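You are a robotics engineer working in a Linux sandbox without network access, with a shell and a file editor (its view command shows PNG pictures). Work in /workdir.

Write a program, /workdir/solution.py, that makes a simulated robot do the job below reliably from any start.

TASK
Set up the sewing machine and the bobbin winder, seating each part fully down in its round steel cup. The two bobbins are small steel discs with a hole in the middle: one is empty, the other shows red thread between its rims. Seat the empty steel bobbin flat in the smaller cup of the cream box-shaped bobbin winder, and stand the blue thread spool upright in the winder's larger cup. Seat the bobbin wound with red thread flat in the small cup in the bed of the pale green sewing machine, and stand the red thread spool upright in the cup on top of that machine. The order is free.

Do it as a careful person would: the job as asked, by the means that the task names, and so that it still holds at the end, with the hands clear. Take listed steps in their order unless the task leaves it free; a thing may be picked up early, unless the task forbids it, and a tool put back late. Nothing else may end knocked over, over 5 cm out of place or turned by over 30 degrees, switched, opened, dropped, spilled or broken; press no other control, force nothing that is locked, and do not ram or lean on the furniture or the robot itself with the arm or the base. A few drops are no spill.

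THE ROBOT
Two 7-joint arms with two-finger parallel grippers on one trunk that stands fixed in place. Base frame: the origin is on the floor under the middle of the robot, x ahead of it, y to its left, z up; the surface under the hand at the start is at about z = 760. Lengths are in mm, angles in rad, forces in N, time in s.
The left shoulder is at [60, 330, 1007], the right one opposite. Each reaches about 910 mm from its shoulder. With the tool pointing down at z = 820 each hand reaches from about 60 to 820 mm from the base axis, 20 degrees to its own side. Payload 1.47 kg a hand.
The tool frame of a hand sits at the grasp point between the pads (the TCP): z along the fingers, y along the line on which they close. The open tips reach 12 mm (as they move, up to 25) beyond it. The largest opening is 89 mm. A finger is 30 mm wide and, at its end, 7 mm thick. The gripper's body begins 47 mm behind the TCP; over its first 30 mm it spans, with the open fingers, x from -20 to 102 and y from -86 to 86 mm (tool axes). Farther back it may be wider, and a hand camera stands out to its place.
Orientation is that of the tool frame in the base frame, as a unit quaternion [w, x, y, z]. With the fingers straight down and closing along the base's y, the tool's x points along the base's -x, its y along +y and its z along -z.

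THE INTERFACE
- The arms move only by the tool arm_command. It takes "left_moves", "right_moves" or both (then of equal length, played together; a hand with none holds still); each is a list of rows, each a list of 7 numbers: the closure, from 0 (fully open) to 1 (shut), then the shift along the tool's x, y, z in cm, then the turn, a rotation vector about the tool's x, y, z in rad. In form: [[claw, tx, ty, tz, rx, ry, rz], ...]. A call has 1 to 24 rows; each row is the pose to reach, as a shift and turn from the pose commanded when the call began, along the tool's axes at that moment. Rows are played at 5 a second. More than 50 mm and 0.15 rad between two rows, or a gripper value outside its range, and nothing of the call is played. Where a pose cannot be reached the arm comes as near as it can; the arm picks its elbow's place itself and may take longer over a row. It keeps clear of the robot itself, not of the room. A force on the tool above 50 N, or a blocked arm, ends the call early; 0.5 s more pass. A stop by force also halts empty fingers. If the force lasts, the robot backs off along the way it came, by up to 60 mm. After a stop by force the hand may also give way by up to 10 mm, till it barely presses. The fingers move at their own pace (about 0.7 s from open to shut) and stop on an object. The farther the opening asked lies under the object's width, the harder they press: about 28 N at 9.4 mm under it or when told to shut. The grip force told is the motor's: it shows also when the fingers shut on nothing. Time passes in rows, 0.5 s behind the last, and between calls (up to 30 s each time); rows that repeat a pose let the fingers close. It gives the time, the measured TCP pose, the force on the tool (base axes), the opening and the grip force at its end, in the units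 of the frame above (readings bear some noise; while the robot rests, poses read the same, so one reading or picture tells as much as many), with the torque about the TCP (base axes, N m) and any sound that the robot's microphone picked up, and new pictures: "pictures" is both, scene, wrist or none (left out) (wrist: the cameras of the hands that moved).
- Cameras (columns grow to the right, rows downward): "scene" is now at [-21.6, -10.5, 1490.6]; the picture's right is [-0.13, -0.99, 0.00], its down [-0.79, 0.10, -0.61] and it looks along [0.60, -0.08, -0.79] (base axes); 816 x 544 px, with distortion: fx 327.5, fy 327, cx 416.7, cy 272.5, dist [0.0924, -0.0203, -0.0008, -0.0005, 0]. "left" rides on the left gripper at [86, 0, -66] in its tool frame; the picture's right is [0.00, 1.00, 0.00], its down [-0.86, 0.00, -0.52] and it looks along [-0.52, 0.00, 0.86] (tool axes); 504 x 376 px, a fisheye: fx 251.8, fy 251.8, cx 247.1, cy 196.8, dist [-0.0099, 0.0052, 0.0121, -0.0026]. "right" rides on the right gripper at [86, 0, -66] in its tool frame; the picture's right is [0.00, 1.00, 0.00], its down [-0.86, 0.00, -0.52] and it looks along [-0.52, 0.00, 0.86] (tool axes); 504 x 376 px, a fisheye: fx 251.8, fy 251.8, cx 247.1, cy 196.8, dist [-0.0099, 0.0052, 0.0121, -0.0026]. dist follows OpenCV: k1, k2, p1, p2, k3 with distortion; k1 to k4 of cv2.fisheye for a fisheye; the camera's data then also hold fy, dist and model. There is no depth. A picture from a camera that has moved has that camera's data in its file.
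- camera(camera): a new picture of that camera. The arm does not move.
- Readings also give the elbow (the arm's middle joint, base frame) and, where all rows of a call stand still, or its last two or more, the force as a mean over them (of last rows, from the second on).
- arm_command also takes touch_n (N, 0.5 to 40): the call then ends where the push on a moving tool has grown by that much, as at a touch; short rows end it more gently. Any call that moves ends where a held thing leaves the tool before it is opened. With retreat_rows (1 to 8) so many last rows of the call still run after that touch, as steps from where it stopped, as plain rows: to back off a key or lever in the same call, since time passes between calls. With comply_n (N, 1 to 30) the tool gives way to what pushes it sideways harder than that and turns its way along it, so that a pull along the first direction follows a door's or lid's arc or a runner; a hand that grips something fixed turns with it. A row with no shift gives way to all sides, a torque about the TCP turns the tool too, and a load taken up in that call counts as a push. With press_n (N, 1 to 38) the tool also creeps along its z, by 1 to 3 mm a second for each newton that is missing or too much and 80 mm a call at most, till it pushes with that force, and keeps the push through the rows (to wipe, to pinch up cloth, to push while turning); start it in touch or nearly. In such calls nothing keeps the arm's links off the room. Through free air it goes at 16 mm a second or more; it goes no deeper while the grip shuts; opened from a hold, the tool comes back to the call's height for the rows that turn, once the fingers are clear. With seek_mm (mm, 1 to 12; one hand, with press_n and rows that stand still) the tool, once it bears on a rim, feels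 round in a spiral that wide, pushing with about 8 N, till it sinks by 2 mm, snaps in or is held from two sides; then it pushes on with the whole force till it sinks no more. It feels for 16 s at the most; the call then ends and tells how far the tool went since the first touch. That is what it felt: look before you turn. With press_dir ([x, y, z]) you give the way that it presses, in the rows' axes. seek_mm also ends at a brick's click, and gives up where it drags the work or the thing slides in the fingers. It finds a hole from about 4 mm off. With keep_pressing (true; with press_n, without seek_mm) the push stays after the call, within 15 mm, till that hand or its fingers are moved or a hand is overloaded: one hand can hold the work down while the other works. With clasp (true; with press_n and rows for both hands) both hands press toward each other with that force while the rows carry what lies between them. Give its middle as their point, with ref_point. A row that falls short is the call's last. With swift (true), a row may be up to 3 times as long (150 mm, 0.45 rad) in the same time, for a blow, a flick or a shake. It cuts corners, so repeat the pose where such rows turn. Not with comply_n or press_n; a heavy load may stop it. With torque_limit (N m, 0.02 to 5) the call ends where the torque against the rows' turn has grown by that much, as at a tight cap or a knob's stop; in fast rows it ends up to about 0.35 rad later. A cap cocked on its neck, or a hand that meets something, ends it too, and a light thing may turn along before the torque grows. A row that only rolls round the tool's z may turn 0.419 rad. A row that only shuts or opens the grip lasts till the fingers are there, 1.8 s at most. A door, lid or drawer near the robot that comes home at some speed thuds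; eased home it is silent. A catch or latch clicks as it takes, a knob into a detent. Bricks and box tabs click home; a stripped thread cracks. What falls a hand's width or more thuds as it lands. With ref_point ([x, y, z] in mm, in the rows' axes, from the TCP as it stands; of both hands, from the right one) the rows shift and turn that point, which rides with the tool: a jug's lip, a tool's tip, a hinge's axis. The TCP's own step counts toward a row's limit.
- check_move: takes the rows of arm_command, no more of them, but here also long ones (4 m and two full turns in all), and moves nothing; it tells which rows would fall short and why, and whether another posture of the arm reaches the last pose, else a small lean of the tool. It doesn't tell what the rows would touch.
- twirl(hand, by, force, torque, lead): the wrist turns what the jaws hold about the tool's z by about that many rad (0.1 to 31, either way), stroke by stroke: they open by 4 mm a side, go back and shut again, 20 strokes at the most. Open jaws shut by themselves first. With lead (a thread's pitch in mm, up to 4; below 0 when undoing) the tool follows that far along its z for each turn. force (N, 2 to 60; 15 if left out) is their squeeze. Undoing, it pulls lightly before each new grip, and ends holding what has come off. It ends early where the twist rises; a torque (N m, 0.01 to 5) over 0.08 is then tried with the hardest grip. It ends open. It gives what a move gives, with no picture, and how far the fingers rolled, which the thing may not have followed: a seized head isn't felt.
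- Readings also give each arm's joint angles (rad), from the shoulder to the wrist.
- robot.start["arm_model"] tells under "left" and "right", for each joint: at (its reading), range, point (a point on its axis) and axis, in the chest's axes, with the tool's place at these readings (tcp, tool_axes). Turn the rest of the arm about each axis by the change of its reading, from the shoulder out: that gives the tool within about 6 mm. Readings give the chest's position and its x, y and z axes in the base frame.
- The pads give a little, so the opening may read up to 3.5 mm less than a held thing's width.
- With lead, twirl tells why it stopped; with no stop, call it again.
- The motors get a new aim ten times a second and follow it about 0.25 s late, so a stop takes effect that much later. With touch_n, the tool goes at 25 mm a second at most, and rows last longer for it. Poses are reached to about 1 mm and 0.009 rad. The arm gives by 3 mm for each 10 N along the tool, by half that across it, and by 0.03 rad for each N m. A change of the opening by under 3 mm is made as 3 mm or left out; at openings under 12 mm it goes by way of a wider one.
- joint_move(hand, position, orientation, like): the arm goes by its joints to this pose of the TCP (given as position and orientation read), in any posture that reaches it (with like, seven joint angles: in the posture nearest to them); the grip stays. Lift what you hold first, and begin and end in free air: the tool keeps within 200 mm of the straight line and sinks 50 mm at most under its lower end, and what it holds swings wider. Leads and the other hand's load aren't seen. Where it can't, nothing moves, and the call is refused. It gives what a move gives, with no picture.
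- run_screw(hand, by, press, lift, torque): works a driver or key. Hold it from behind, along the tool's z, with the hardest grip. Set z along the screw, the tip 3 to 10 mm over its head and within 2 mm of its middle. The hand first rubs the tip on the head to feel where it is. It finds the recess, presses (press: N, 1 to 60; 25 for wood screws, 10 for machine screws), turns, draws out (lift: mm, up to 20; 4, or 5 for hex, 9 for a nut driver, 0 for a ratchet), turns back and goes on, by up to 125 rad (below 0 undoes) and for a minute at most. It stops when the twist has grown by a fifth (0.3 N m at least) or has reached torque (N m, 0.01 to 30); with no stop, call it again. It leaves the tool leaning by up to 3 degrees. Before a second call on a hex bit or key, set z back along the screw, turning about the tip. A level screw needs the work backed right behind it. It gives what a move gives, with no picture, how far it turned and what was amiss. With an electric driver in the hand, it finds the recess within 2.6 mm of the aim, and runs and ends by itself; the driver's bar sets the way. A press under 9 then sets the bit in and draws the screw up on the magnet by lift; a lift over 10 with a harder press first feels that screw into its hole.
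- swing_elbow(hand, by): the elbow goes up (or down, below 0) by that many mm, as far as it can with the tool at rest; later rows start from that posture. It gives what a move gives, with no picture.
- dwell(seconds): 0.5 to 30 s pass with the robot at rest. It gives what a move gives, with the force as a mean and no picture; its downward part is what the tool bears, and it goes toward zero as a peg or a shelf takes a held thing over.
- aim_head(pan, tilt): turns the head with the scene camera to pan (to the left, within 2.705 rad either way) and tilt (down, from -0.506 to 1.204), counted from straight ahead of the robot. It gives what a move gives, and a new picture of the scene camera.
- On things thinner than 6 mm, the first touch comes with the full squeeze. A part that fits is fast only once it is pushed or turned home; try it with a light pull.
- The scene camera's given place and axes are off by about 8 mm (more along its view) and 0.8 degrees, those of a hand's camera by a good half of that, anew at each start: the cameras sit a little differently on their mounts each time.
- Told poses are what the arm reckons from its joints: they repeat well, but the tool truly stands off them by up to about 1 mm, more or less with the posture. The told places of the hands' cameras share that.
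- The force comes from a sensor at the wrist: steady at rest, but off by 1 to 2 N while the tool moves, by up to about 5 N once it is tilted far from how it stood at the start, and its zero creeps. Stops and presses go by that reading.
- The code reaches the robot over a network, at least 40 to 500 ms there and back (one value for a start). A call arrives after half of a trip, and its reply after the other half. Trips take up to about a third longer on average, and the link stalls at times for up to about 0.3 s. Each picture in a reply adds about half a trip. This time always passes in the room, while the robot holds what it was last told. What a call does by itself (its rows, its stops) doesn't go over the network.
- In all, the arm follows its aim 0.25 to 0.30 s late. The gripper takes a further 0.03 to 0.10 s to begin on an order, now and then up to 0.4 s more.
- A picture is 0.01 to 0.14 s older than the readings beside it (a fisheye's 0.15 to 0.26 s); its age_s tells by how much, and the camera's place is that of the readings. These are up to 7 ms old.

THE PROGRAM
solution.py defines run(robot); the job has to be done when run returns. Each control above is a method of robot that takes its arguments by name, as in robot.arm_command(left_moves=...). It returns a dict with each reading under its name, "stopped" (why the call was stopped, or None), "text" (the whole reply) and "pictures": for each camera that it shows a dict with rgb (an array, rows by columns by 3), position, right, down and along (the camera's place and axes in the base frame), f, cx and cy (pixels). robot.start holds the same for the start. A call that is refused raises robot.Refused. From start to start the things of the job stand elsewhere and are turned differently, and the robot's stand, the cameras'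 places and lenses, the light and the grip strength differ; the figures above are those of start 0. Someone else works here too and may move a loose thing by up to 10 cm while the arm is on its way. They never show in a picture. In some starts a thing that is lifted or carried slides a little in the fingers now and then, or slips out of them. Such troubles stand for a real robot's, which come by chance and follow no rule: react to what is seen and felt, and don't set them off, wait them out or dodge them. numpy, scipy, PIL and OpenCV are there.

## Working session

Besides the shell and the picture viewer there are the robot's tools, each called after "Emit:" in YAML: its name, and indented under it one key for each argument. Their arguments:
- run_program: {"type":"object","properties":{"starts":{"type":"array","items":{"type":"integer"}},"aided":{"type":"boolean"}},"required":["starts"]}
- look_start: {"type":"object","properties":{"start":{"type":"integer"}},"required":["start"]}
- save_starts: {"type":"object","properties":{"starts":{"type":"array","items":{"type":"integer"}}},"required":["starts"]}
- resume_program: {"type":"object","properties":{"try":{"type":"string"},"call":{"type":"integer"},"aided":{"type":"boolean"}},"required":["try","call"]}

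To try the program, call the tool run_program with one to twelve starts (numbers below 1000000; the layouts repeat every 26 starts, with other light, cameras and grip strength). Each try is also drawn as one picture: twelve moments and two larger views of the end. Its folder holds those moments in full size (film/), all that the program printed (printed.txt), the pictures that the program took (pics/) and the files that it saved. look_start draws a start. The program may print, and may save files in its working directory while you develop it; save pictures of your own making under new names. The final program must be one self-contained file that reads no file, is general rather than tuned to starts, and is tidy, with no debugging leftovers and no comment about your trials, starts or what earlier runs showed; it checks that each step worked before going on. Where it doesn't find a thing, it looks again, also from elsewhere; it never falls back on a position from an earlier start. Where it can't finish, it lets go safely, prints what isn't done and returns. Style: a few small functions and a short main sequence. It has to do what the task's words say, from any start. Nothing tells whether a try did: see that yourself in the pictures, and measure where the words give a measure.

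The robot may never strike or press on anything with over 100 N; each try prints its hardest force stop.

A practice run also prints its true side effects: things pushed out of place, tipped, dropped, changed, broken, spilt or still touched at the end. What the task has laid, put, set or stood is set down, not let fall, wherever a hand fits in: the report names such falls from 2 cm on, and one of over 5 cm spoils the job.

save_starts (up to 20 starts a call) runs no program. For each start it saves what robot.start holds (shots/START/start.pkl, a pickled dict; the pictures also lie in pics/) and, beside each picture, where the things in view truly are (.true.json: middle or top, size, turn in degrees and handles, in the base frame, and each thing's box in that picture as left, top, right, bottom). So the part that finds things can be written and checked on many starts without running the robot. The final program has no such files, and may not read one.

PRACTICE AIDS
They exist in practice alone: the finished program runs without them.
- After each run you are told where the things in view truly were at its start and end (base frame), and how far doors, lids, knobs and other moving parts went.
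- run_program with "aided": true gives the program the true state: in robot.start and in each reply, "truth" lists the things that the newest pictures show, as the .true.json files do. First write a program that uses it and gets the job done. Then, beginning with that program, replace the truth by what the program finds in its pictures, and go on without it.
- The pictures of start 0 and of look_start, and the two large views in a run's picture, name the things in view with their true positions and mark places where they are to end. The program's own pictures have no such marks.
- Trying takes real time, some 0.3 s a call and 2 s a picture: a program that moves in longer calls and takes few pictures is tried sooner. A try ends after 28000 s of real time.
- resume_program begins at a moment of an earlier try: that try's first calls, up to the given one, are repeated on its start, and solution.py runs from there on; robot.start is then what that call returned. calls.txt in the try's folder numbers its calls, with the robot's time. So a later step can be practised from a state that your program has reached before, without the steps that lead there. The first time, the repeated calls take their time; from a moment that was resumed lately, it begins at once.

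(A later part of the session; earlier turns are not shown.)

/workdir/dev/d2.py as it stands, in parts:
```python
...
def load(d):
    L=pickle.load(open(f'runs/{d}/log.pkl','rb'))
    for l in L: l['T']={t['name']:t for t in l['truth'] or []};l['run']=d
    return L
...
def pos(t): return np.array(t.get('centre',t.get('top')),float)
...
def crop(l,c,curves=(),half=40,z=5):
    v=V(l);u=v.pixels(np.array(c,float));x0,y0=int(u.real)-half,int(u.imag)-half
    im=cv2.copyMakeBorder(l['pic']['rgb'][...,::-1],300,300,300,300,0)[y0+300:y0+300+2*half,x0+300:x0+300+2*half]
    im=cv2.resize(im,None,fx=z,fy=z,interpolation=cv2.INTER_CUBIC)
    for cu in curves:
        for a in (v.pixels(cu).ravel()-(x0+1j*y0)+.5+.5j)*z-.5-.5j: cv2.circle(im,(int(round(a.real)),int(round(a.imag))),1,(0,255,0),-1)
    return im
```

Emit:
run_program:
  starts: [0,4]
  aided: true

```text
start 0: the program ran to its end; ended at 463 s after 285 calls; force stops 0; side effects: none; picture: runs/011_start0/film.png
truly, at the start (base frame, mm): bare steel bobbin middle [495.0, 136.0, 766.0], turned 67.0 degrees; bobbin winder's chuck top [605.0, 140.0, 804.0], turned -90.0 degrees; blue thread spool middle [516.0, 274.0, 781.0], turned -16.0 degrees; bobbin winder's spool cup top [605.0, 60.0, 803.0], turned -90.0 degrees; red bobbin middle [432.0, -97.0, 766.0], turned -134.0 degrees; sewing machine's bobbin cup top [564.0, -240.0, 813.0], turned -90.0 degrees; red thread spool middle [340.0, -429.0, 781.0], turned -85.0 degrees; sewing machine's spool cup top [626.0, -290.0, 1028.0], turned -90.0 degrees; button press lever middle [629.0, 348.0, 1082.0], turned to 0.0 degrees (shut 0.0, open 66.0); sewing machine sew key middle [586.0, -148.0, 925.0], slid to -0.0 (shut 0.0, open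 2.0); sewing machine foot lifter middle [626.0, -102.0, 943.0], turned to 40.0 degrees (shut 0.0, open 40.0)
truly, at the end (base frame, mm): bare steel bobbin middle [605.0, 140.0, 810.0], turned 71.0 degrees; bobbin winder's chuck top [605.0, 140.0, 804.0], turned -87.0 degrees; blue thread spool middle [606.0, 61.0, 824.0], turned -18.0 degrees; bobbin winder's spool cup top [605.0, 60.0, 803.0], turned -90.0 degrees; red bobbin middle [564.0, -240.0, 819.0], turned -131.0 degrees; sewing machine's bobbin cup top [564.0, -240.0, 813.0], turned -90.0 degrees; red thread spool middle [626.0, -290.0, 1049.0], turned -85.0 degrees; sewing machine's spool cup top [626.0, -290.0, 1028.0], turned -90.0 degrees; button press lever middle [629.0, 348.0, 1082.0], turned to 0.0 degrees (shut 0.0, open 66.0); sewing machine hand wheel middle [626.0, -486.0, 970.0], turned to -0.0 degrees (shut 0.0, open 180.0); sewing machine sew key middle [586.0, -148.0, 925.0], slid to -0.0 (shut 0.0, open 2.0); sewing machine switch middle [568.0, -420.0, 850.0], turned to -7.0 degrees (shut -7.0, open 7.0); sewing machine middle [626.0, -280.0, 899.0], turned -90.0 degrees
truly, parts that move: button press lever turns from 0 (shut) to 66 (open) degrees: 0 at the start, 0 to 0 on the way, 0 at the end; sewing machine sew key slides from 0 (shut) to 2 (open) mm: -0 at the start, -0 to -0 on the way, -0 at the end; sewing machine foot lifter turns from 0 (shut) to 40 (open) degrees: 40 at the start, 40 to 40 on the way, 40 at the end; sewing machine hand wheel turns from 0 (shut) to 180 (open) degrees: -0 at the start, -0 to -0 on the way, -0 at the end; sewing machine switch turns from -7 (shut) to 7 (open) degrees: -7 at the start, -7 to -7 on the way, -7 at the end; bobbin winder switch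 turns from -7 (shut) to 7 (open) degrees: -7 at the start, -7 to -7 on the way, -7 at the end; bobbin winder spindle turns from 0 (shut) to 90 (open) degrees: -0 at the start, -0 to 3.2 on the way, 3 at the end; button press ram slides from 0 (shut) to 76 (open) mm: 0 at the start, 0 to 0 on the way, 0 at the end
blue thread spool: it has moved
All four parts are seated.

start 4: the program ran to its end; ended at 537 s after 344 calls; force stops 0; side effects: none; picture: runs/011_start4/film.png
truly, at the start (base frame, mm): bare steel bobbin middle [513.0, 208.0, 766.0], turned 92.0 degrees; bobbin winder's chuck top [655.0, 140.0, 804.0], turned -90.0 degrees; blue thread spool middle [541.0, 312.0, 781.0], turned 94.0 degrees; bobbin winder's spool cup top [655.0, 60.0, 803.0], turned -90.0 degrees; red bobbin middle [495.0, -212.0, 766.0], turned -115.0 degrees; sewing machine's bobbin cup top [614.0, -240.0, 813.0], turned -90.0 degrees; red thread spool middle [505.0, -282.0, 781.0], turned -46.0 degrees; sewing machine's spool cup top [676.0, -290.0, 1028.0], turned -90.0 degrees; button press lever middle [679.0, 348.0, 1082.0], turned to 0.0 degrees (shut 0.0, open 66.0); sewing machine sew key middle [636.0, -148.0, 925.0], slid to -0.0 (shut 0.0, open 2.0)
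truly, at the end (base frame, mm): bare steel bobbin middle [656.0, 141.0, 810.0], turned 90.0 degrees; bobbin winder's chuck top [655.0, 140.0, 804.0], turned -91.0 degrees; blue thread spool middle [655.0, 61.0, 824.0], turned -137.0 degrees; bobbin winder's spool cup top [655.0, 60.0, 803.0], turned -90.0 degrees; red bobbin middle [614.0, -239.0, 819.0], turned -121.0 degrees; sewing machine's bobbin cup top [614.0, -240.0, 813.0], turned -90.0 degrees; red thread spool middle [675.0, -291.0, 1049.0], turned -40.0 degrees; sewing machine's spool cup top [676.0, -290.0, 1028.0], turned -90.0 degrees; button press lever middle [679.0, 348.0, 1082.0], turned to 0.0 degrees (shut 0.0, open 66.0); sewing machine hand wheel middle [676.0, -486.0, 970.0], turned to 0.0 degrees (shut 0.0, open 180.0); sewing machine sew key middle [636.0, -148.0, 925.0], slid to -0.0 (shut 0.0, open 2.0)
truly, parts that move: button press lever turns from 0 (shut) to 66 (open) degrees: 0 at the start, 0 to 0 on the way, 0 at the end; sewing machine sew key slides from 0 (shut) to 2 (open) mm: -0 at the start, -0 to -0 on the way, -0 at the end; sewing machine hand wheel turns from 0 (shut) to 180 (open) degrees: -0 at the start, -0 to -0 on the way, 0 at the end; bobbin winder switch turns from -7 (shut) to 7 (open) degrees: -7 at the start, -7 to -7 on the way, -7 at the end; bobbin winder spindle turns from 0 (shut) to 90 (open) degrees: -0 at the start, -1.1 to -0 on the way, -1.1 at the end; button press ram slides from 0 (shut) to 76 (open) mm: 0 at the start, 0 to 0 on the way, 0 at the end; sewing machine foot lifter turns from 0 (shut) to 40 (open) degrees: 40 at the start, 40 to 40 on the way, 40 at the end; sewing machine needle bar slides from 0 (shut) to 15 (open) mm: 0.3 at the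 start, 0.3 to 0.3 on the way, 0.3 at the end
blue thread spool: stopped in row 5 (left hand): the held thing left the tool; the commanded pose is now the measured one
All four parts are seated.
```

```bash
cd /workdir; for d in runs/011_*; do echo == $d; cat $d/dev.txt; done
```

```text
== runs/011_start0
blue thread spool call 4
left mount [0.1, 3.4, -6.9, 0.2, -0.4, -0.6] cups [[1.2, 0.2], [0.5, 0.2]]
  search 2 0.04 [78.7, -215.3, 40.9] tilt 50 0
  cup 0.84 [0.1, 0.2]
  search 7 0.54 [-0.1, 0.0, 0.7] tilt 1 0
  search 2 0.53 [0.9, -0.0, -0.6] tilt 1 0
  found [0.2, -0.2, 0.0]
  pick SETBACK it has moved
  search 2 0.05 [122.5, -296.9, 31.1] tilt 50 0
  cup 0.83 [0.2, 0.3]
  search 7 0.54 [32.9, -84.0, 0.7] tilt 1 0
  search 2 0.54 [0.4, -0.1, 0.8] tilt 1 0
  search 2 0.53 [0.0, -0.4, 1.0] tilt 1 0
  found [0.6, -0.2, 0.0]
  pick 0.53 [15.0, -0.0, 43.5] 30.8 call 69
  lower [0.2, 0.2, 0.1]
  search 2 0.52 [0.1, -0.2, 0.1] tilt 1 0
  seated True [1.2, 0.3, 0.0]
red thread spool call 87
right mount [-2.2, -1.6, -2.9, 0.4, -0.9, 0.5] cups [[0.7, 0.5], [0.3, 0.4]]
  search 2 0.18 [275.1, 95.1, 258.5] tilt 72 0
  cup 0.78 [-0.6, 0.8]
  search 7 0.48 [-0.3, 1.7, 1.8] tilt 1 0
  search 2 0.54 [0.2, -0.1, 0.2] tilt 1 0
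  found [0.3, -0.0, 0.0]
  pick 0.5 [16.3, -0.0, 43.7] 30.8 call 129
  lower [0.7, 0.4, 0.3]
  search 2 0.53 [-0.6, 0.6, 0.9] tilt 0 0
  seated True [0.9, -0.2, 0.0]
empty bobbin call 146
  search 2 0.15 [110.8, 3.4, 47.5] tilt 43 0
  cup 0.9 [0.2, 0.4]
  search 7 0.36 [-0.8, 0.3, 0.2] tilt 3 0
  search 2 0.46 [0.1, 0.8, -0.1] tilt 5 0
  found [0.3, 0.1, 0.0]
  pick 0.39 [9.8, 0.0, 31.6] 20.4 call 182
  lower [0.4, -0.1, 2.4]
  search 2 0.48 [0.2, 0.1, -0.1] tilt 1 0
  seated True [-0.0, -0.2, 0.0]
red bobbin call 200
  search 2 0.02 [127.4, -141.9, 56.5] tilt 81 0
  cup 0.75 [-0.3, 0.7]
  search 7 0.49 [-0.4, 0.3, 0.6] tilt 4 0
  search 2 0.47 [-0.7, 1.5, -0.3] tilt 5 0
  found [-0.9, 1.0, 0.0]
  pick 0.42 [10.4, -0.0, 31.8] 20.4 call 236
  lower [-0.5, 0.7, 1.4]
  search 2 0.49 [0.1, 1.7, -0.6] tilt 5 0
  seated True [-0.3, 0.5, 0.0]
blue thread spool call 253
  search 2 0.51 [-0.5, -0.3, 0.1] tilt 2 0
  seated True [0.6, 0.1, 0.0]
red thread spool call 261
  search 2 0.53 [-0.8, 0.9, 0.9] tilt 1 0
  seated True [0.8, 0.2, 0.0]
empty bobbin call 269
  search 2 0.51 [-0.3, 0.2, 0.4] tilt 3 0
  seated True [-0.4, -0.3, 0.0]
red bobbin call 277
  search 2 0.48 [0.0, 1.7, -0.2] tilt 4 0
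  seated True [0.2, 0.5, 0.0]
== runs/011_start4
blue thread spool call 4
left mount [-1.9, -1.2, -5.1, -0.7, -0.2, 0.0] cups [[1.4, 0.4], [0.5, -0.7]]
  search 2 0.04 [107.2, -253.8, 37.2] tilt 57 0
  cup 0.83 [0.4, 0.2]
  search 7 0.56 [0.0, -0.1, 0.5] tilt 1 0
  search 2 0.56 [0.9, 0.2, -0.4] tilt 1 0
  found [0.4, 0.2, 0.0]
  pick 0.5 [14.8, -0.0, 43.3] 31.6 call 44
  insert SETBACK stopped in row 5 (left hand): the held thing left the tool; the comman
  search 2 0.04 [97.9, -241.8, 36.5] tilt 50 90
  cup 0.84 [0.6, 0.4]
  search 7 0.54 [0.2, -0.2, -0.5] tilt 89 90
  search 2 0.54 [-0.1, 0.1, -0.1] tilt 88 90
  found [-0.1, 0.1, 0.5]
  pick 0.42 [13.9, -0.0, 40.1] 29.5 call 85
  set_down [505.7, 300.5, 794.5] call 91
  search 2 0.05 [154.5, -217.7, 30.0] tilt 53 170
  cup 0.8 [1.0, 1.1]
  search 7 0.56 [1.5, 5.4, -1.7] tilt 1 170
  search 2 0.58 [1.4, 5.8, -0.9] tilt 2 170
  found [1.9, 5.9, -2.0]
  pick 0.53 [15.4, -0.0, 43.2] 32.1 call 128
  lower [0.2, -0.1, -0.0]
  search 2 0.53 [-1.2, -0.2, 1.0] tilt 2 180
  seated True [-0.2, 0.3, 0.0]
red thread spool call 145
right mount [-2.6, 2.2, 0.7, 0.0, 0.1, 0.2] cups [[-0.1, 0.1], [-1.4, -0.3]]
  search 2 0.20 [163.9, -55.7, 258.0] tilt 56 0
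  cup 0.71 [-0.4, -0.4]
  search 7 0.56 [-0.3, 0.1, -0.0] tilt 0 0
  search 2 0.55 [0.1, 0.1, -0.1] tilt 1 0
  found [-0.2, 0.3, 0.0]
  pick 0.51 [15.3, -0.0, 42.9] 31.6 call 187
  lower [0.0, -0.3, -0.1]
  search 2 0.54 [-0.1, 0.3, 0.0] tilt 2 0
  seated True [-0.2, -0.3, 0.0]
empty bobbin call 205
  search 2 0.15 [145.8, -66.5, 44.7] tilt 41 0
  cup 0.87 [0.5, 1.1]
  search 7 0.37 [0.3, -0.2, -0.4] tilt 1 0
  search 2 0.48 [-1.0, 0.1, 0.5] tilt 3 0
  found [-0.2, 0.2, 0.0]
  pick 0.36 [10.2, -0.0, 32.0] 20.9 call 241
  lower [0.3, -0.5, 2.0]
  search 2 0.50 [-0.6, 0.2, 0.6] tilt 4 0
  seated True [0.6, 0.5, 0.0]
red bobbin call 258
  search 2 0.04 [118.5, -27.0, 56.5] tilt 43 0
  cup 0.75 [-0.3, 0.3]
  search 7 0.42 [-1.2, 0.7, -0.1] tilt 8 0
  search 2 0.48 [0.1, -0.3, -0.8] tilt 0 0
  found [-0.7, -0.2, 0.0]
  pick 0.39 [9.8, 0.0, 31.3] 20.0 call 294
  lower [-0.0, 0.3, 1.2]
  search 2 0.47 [0.9, 0.3, -1.2] tilt 4 0
  seated True [-0.4, 1.0, 0.0]
blue thread spool call 312
  search 2 0.55 [-1.1, -0.2, 1.2] tilt 2 180
  seated True [0.3, 0.2, 0.0]
red thread spool call 320
  search 2 0.52 [-1.3, 1.1, 1.1] tilt 1 0
  seated True [-0.4, 0.8, 0.0]
empty bobbin call 328
  search 2 0.51 [0.2, 0.5, -0.4] tilt 2 0
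  seated True [0.2, 0.4, 0.0]
red bobbin call 336
  search 2 0.49 [0.0, 0.3, -0.1] tilt 4 0
  seated True [0.2, 0.6, 0.0]
```

View /workdir/runs/011_start4/film.png

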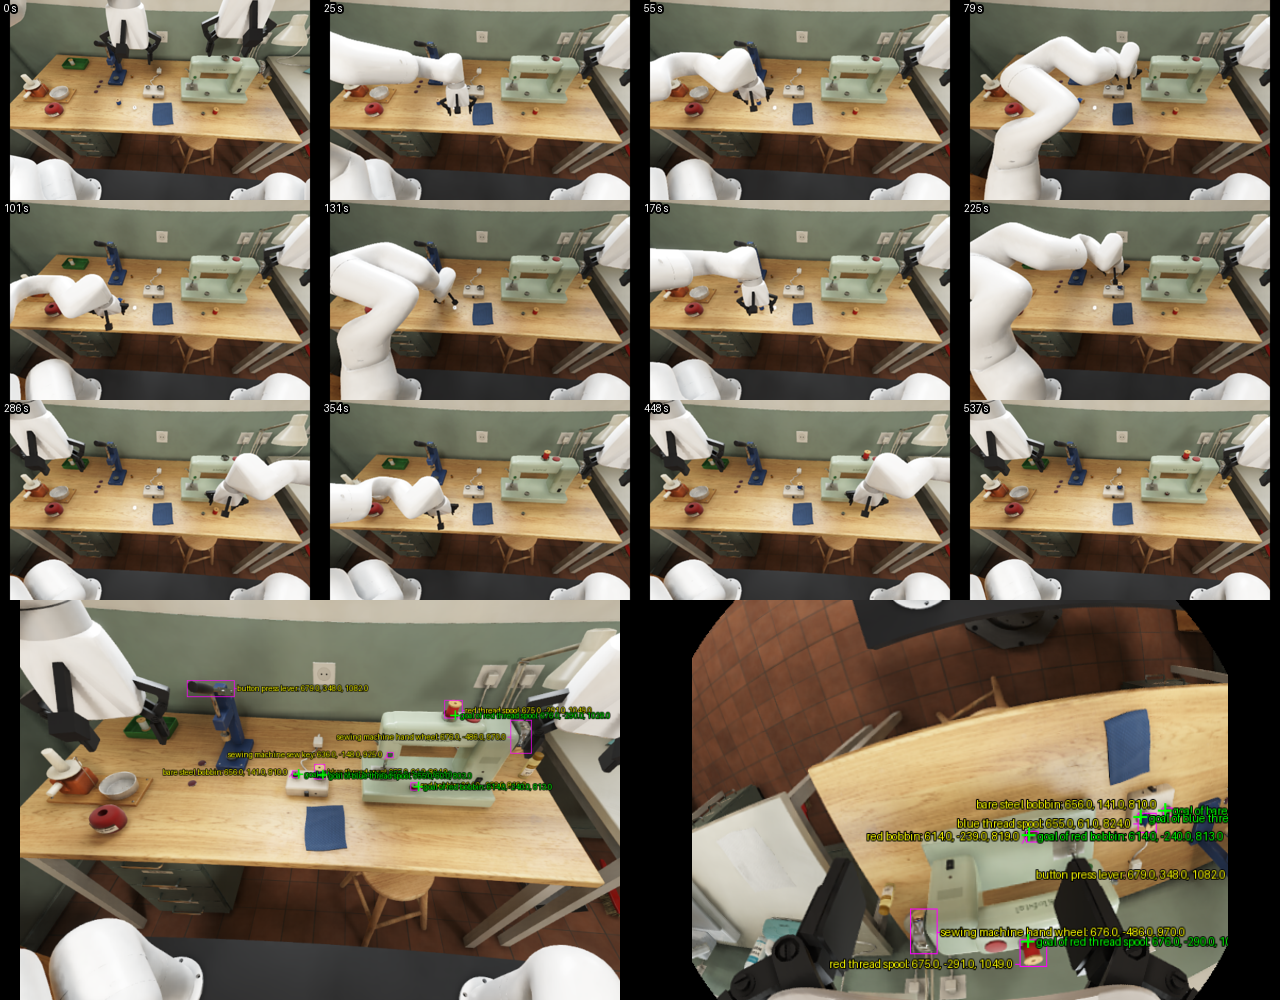

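```bash
cd /workdir && cat > dev/t20.py <<'E'
from d2 import *
L=load('011_start4');ims=[]
for l in L:
    t=l['T'].get('blue thread spool')
    if t and l['job']=='blue thread spool' and l['tag'] in (['pick'],['find_part']): ims.append(crop(l,pos(t),half=55,z=3));print(l['call'],l['tag'],t['tilt'])
ims=ims[:9];ims+= [ims[0]*0]*(9-len(ims))
cv2.imwrite('dev/a.png',np.vstack([np.hstack(ims[i:i+3]) for i in (0,3,6)]))
E
python dev/t20.py; ls -la --time-style=full-iso runs/011_start0 runs/011_start4 | head -30
```

```text
35 ['find_part'] 0
37 ['find_part'] 0
42 ['pick'] 0
76 ['find_part'] 90
78 ['find_part'] 90
83 ['pick'] 90
runs/011_start0:
total 44052
drwxr-xr-x  4 agent agent     4096 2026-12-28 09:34:27.016415108 +0000 .
drwxr-xr-x 23 agent agent     4096 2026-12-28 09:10:13.054062190 +0000 ..
-rw-r--r--  1 agent agent     6265 1970-01-01 00:00:00.000000000 +0000 calls.txt
-rw-r--r--  1 agent agent     2160 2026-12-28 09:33:39.264417148 +0000 dev.txt
drwxr-xr-x  2 agent agent     4096 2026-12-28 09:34:26.984415109 +0000 film
-rw-r--r--  1 agent agent  1551806 1970-01-01 00:00:00.000000000 +0000 film.png
-rw-r--r--  1 agent agent 43490876 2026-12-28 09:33:56.388416416 +0000 log.pkl
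drwxr-xr-x  2 agent agent     4096 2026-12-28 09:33:38.528990650 +0000 pics
-rw-r--r--  1 agent agent       59 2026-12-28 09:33:56.371759534 +0000 printed.txt
-rw-r--r--  1 agent agent    32078 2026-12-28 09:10:13.059212942 +0000 solution.py

runs/011_start4:
total 53564
drwxr-xr-x  4 agent agent     4096 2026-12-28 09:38:49.936403875 +0000 .
drwxr-xr-x 23 agent agent     4096 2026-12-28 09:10:13.054062190 +0000 ..
-rw-r--r--  1 agent agent     7587 1970-01-01 00:00:00.000000000 +0000 calls.txt
-rw-r--r--  1 agent agent     2516 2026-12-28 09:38:02.784405890 +0000 dev.txt
drwxr-xr-x  2 agent agent     4096 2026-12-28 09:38:49.896403877 +0000 film
-rw-r--r--  1 agent agent  1581898 1970-01-01 00:00:00.000000000 +0000 film.png
-rw-r--r--  1 agent agent 53187366 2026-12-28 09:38:18.468405220 +0000 log.pkl
drwxr-xr-x  2 agent agent    12288 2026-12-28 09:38:02.059469739 +0000 pics
-rw-r--r--  1 agent agent      149 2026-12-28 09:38:18.444251120 +0000 printed.txt
-rw-r--r--  1 agent agent    32078 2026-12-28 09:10:13.054062190 +0000 solution.py
```

View /workdir/dev/a.png

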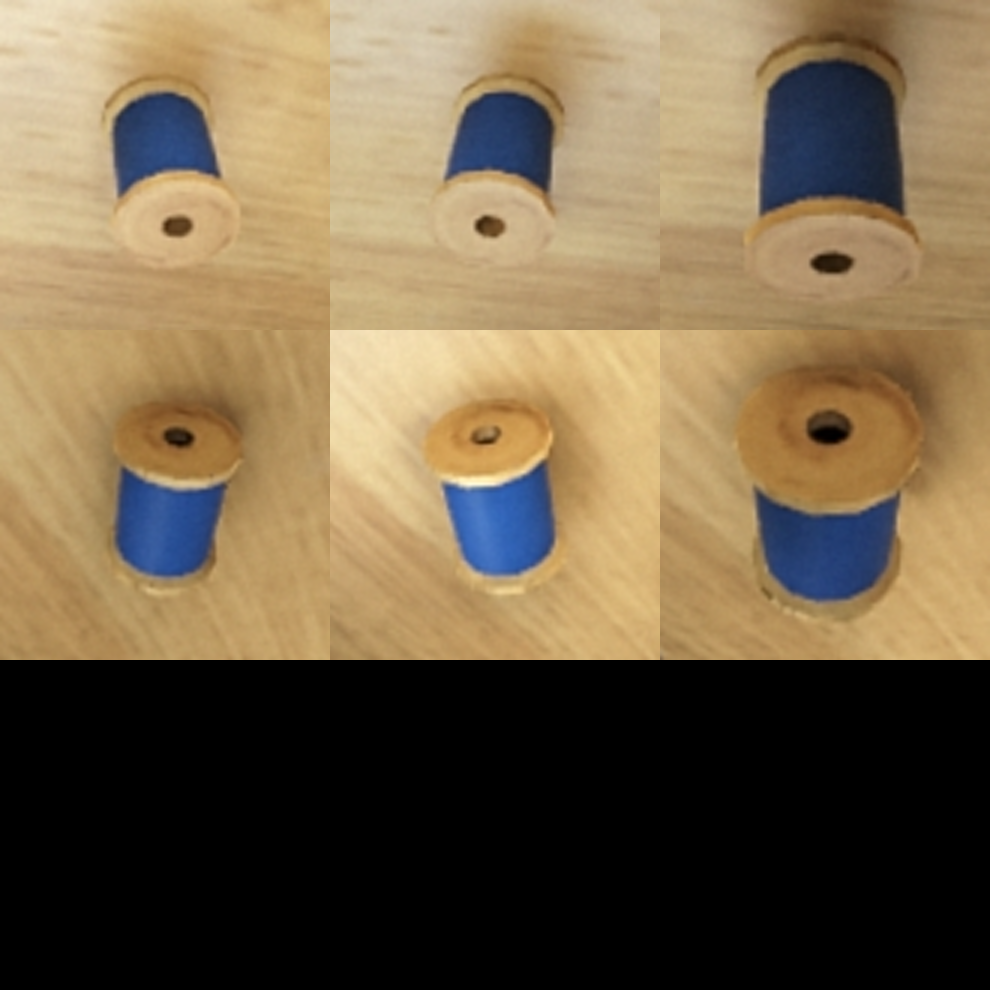

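```bash
cd /workdir && python - <<'E'
import json,glob
for s in range(26):
    T={}
    for f in glob.glob(f'shots/{s}/pics/*.true.json'):
        d=json.load(open(f)); d=d if isinstance(d,list) else d.get('things',d)
        for t in d: T[t['name']]=t
    g=lambda n:[int(x) for x in (T[n].get('centre') or T[n].get('top'))[:2]] if n in T else None
    print(s,*[g(n) for n in ('blue thread spool','bare steel bobbin','red thread spool','red bobbin',"bobbin winder's chuck","sewing machine's bobbin cup")])
E
```

```text
0 [516, 274] [495, 136] [340, -429] [432, -97] [605, 140] [564, -240]
1 [436, 390] [486, 126] [416, -343] [433, -78] [605, 140] [564, -240]
2 [380, 360] [418, 287] [433, -102] [374, -119] [555, 140] [514, -240]
3 [342, 128] [464, 194] [365, -217] [427, -122] [605, 90] [564, -290]
4 [541, 312] [513, 208] [505, -282] [495, -212] [655, 140] [614, -240]
5 [421, 70] [511, 208] [377, -324] [486, -235] [655, 90] [614, -290]
6 [388, 411] [438, 262] [287, -92] [378, -110] [555, 140] [514, -240]
7 [384, 340] [454, 234] [480, -200] [436, -131] [605, 140] [564, -240]
8 [477, 449] [507, 132] [535, -64] [485, -125] [655, 140] [614, -240]
9 [482, 481] [458, 174] [349, -105] [421, -138] [605, 140] [564, -240]
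10 [368, 359] [497, 190] [441, -58] [450, -181] [605, 190] [564, -190]
11 [378, 203] [478, 130] [420, -357] [452, -86] [605, 140] [564, -240]
12 [325, 189] [442, 147] [433, -136] [408, -213] [555, 90] [514, -290]
13 [413, 406] [455, 206] [326, -495] [411, -59] [605, 140] [564, -240]
14 [462, 311] [426, 164] [403, -208] [404, -273] [555, 140] [514, -240]
15 [391, 249] [447, 188] [389, -202] [386, -51] [605, 190] [564, -190]
16 [399, 434] [447, 273] [435, -46] [383, -101] [605, 190] [564, -190]
17 [533, 363] [564, 238] [413, -293] [494, -176] [655, 190] [614, -190]
18 [498, 330] [444, 154] [396, -293] [415, -59] [605, 140] [564, -240]
19 [383, 72] [405, 186] [274, -486] [363, -254] [555, 90] [514, -290]
20 [468, 121] [548, 191] [458, -231] [521, -104] [655, 140] [614, -240]
21 [562, 156] [549, 206] [407, -269] [505, -161] [655, 90] [614, -290]
22 [464, 358] [504, 207] [448, -480] [436, -109] [605, 90] [564, -290]
23 [521, 285] [502, 181] [413, -196] [458, -169] [655, 90] [614, -290]
24 [473, 300] [463, 161] [498, -468] [411, -167] [605, 90] [564, -290]
25 [376, 81] [443, 158] [448, -191] [416, -280] [605, 90] [564, -290]
```

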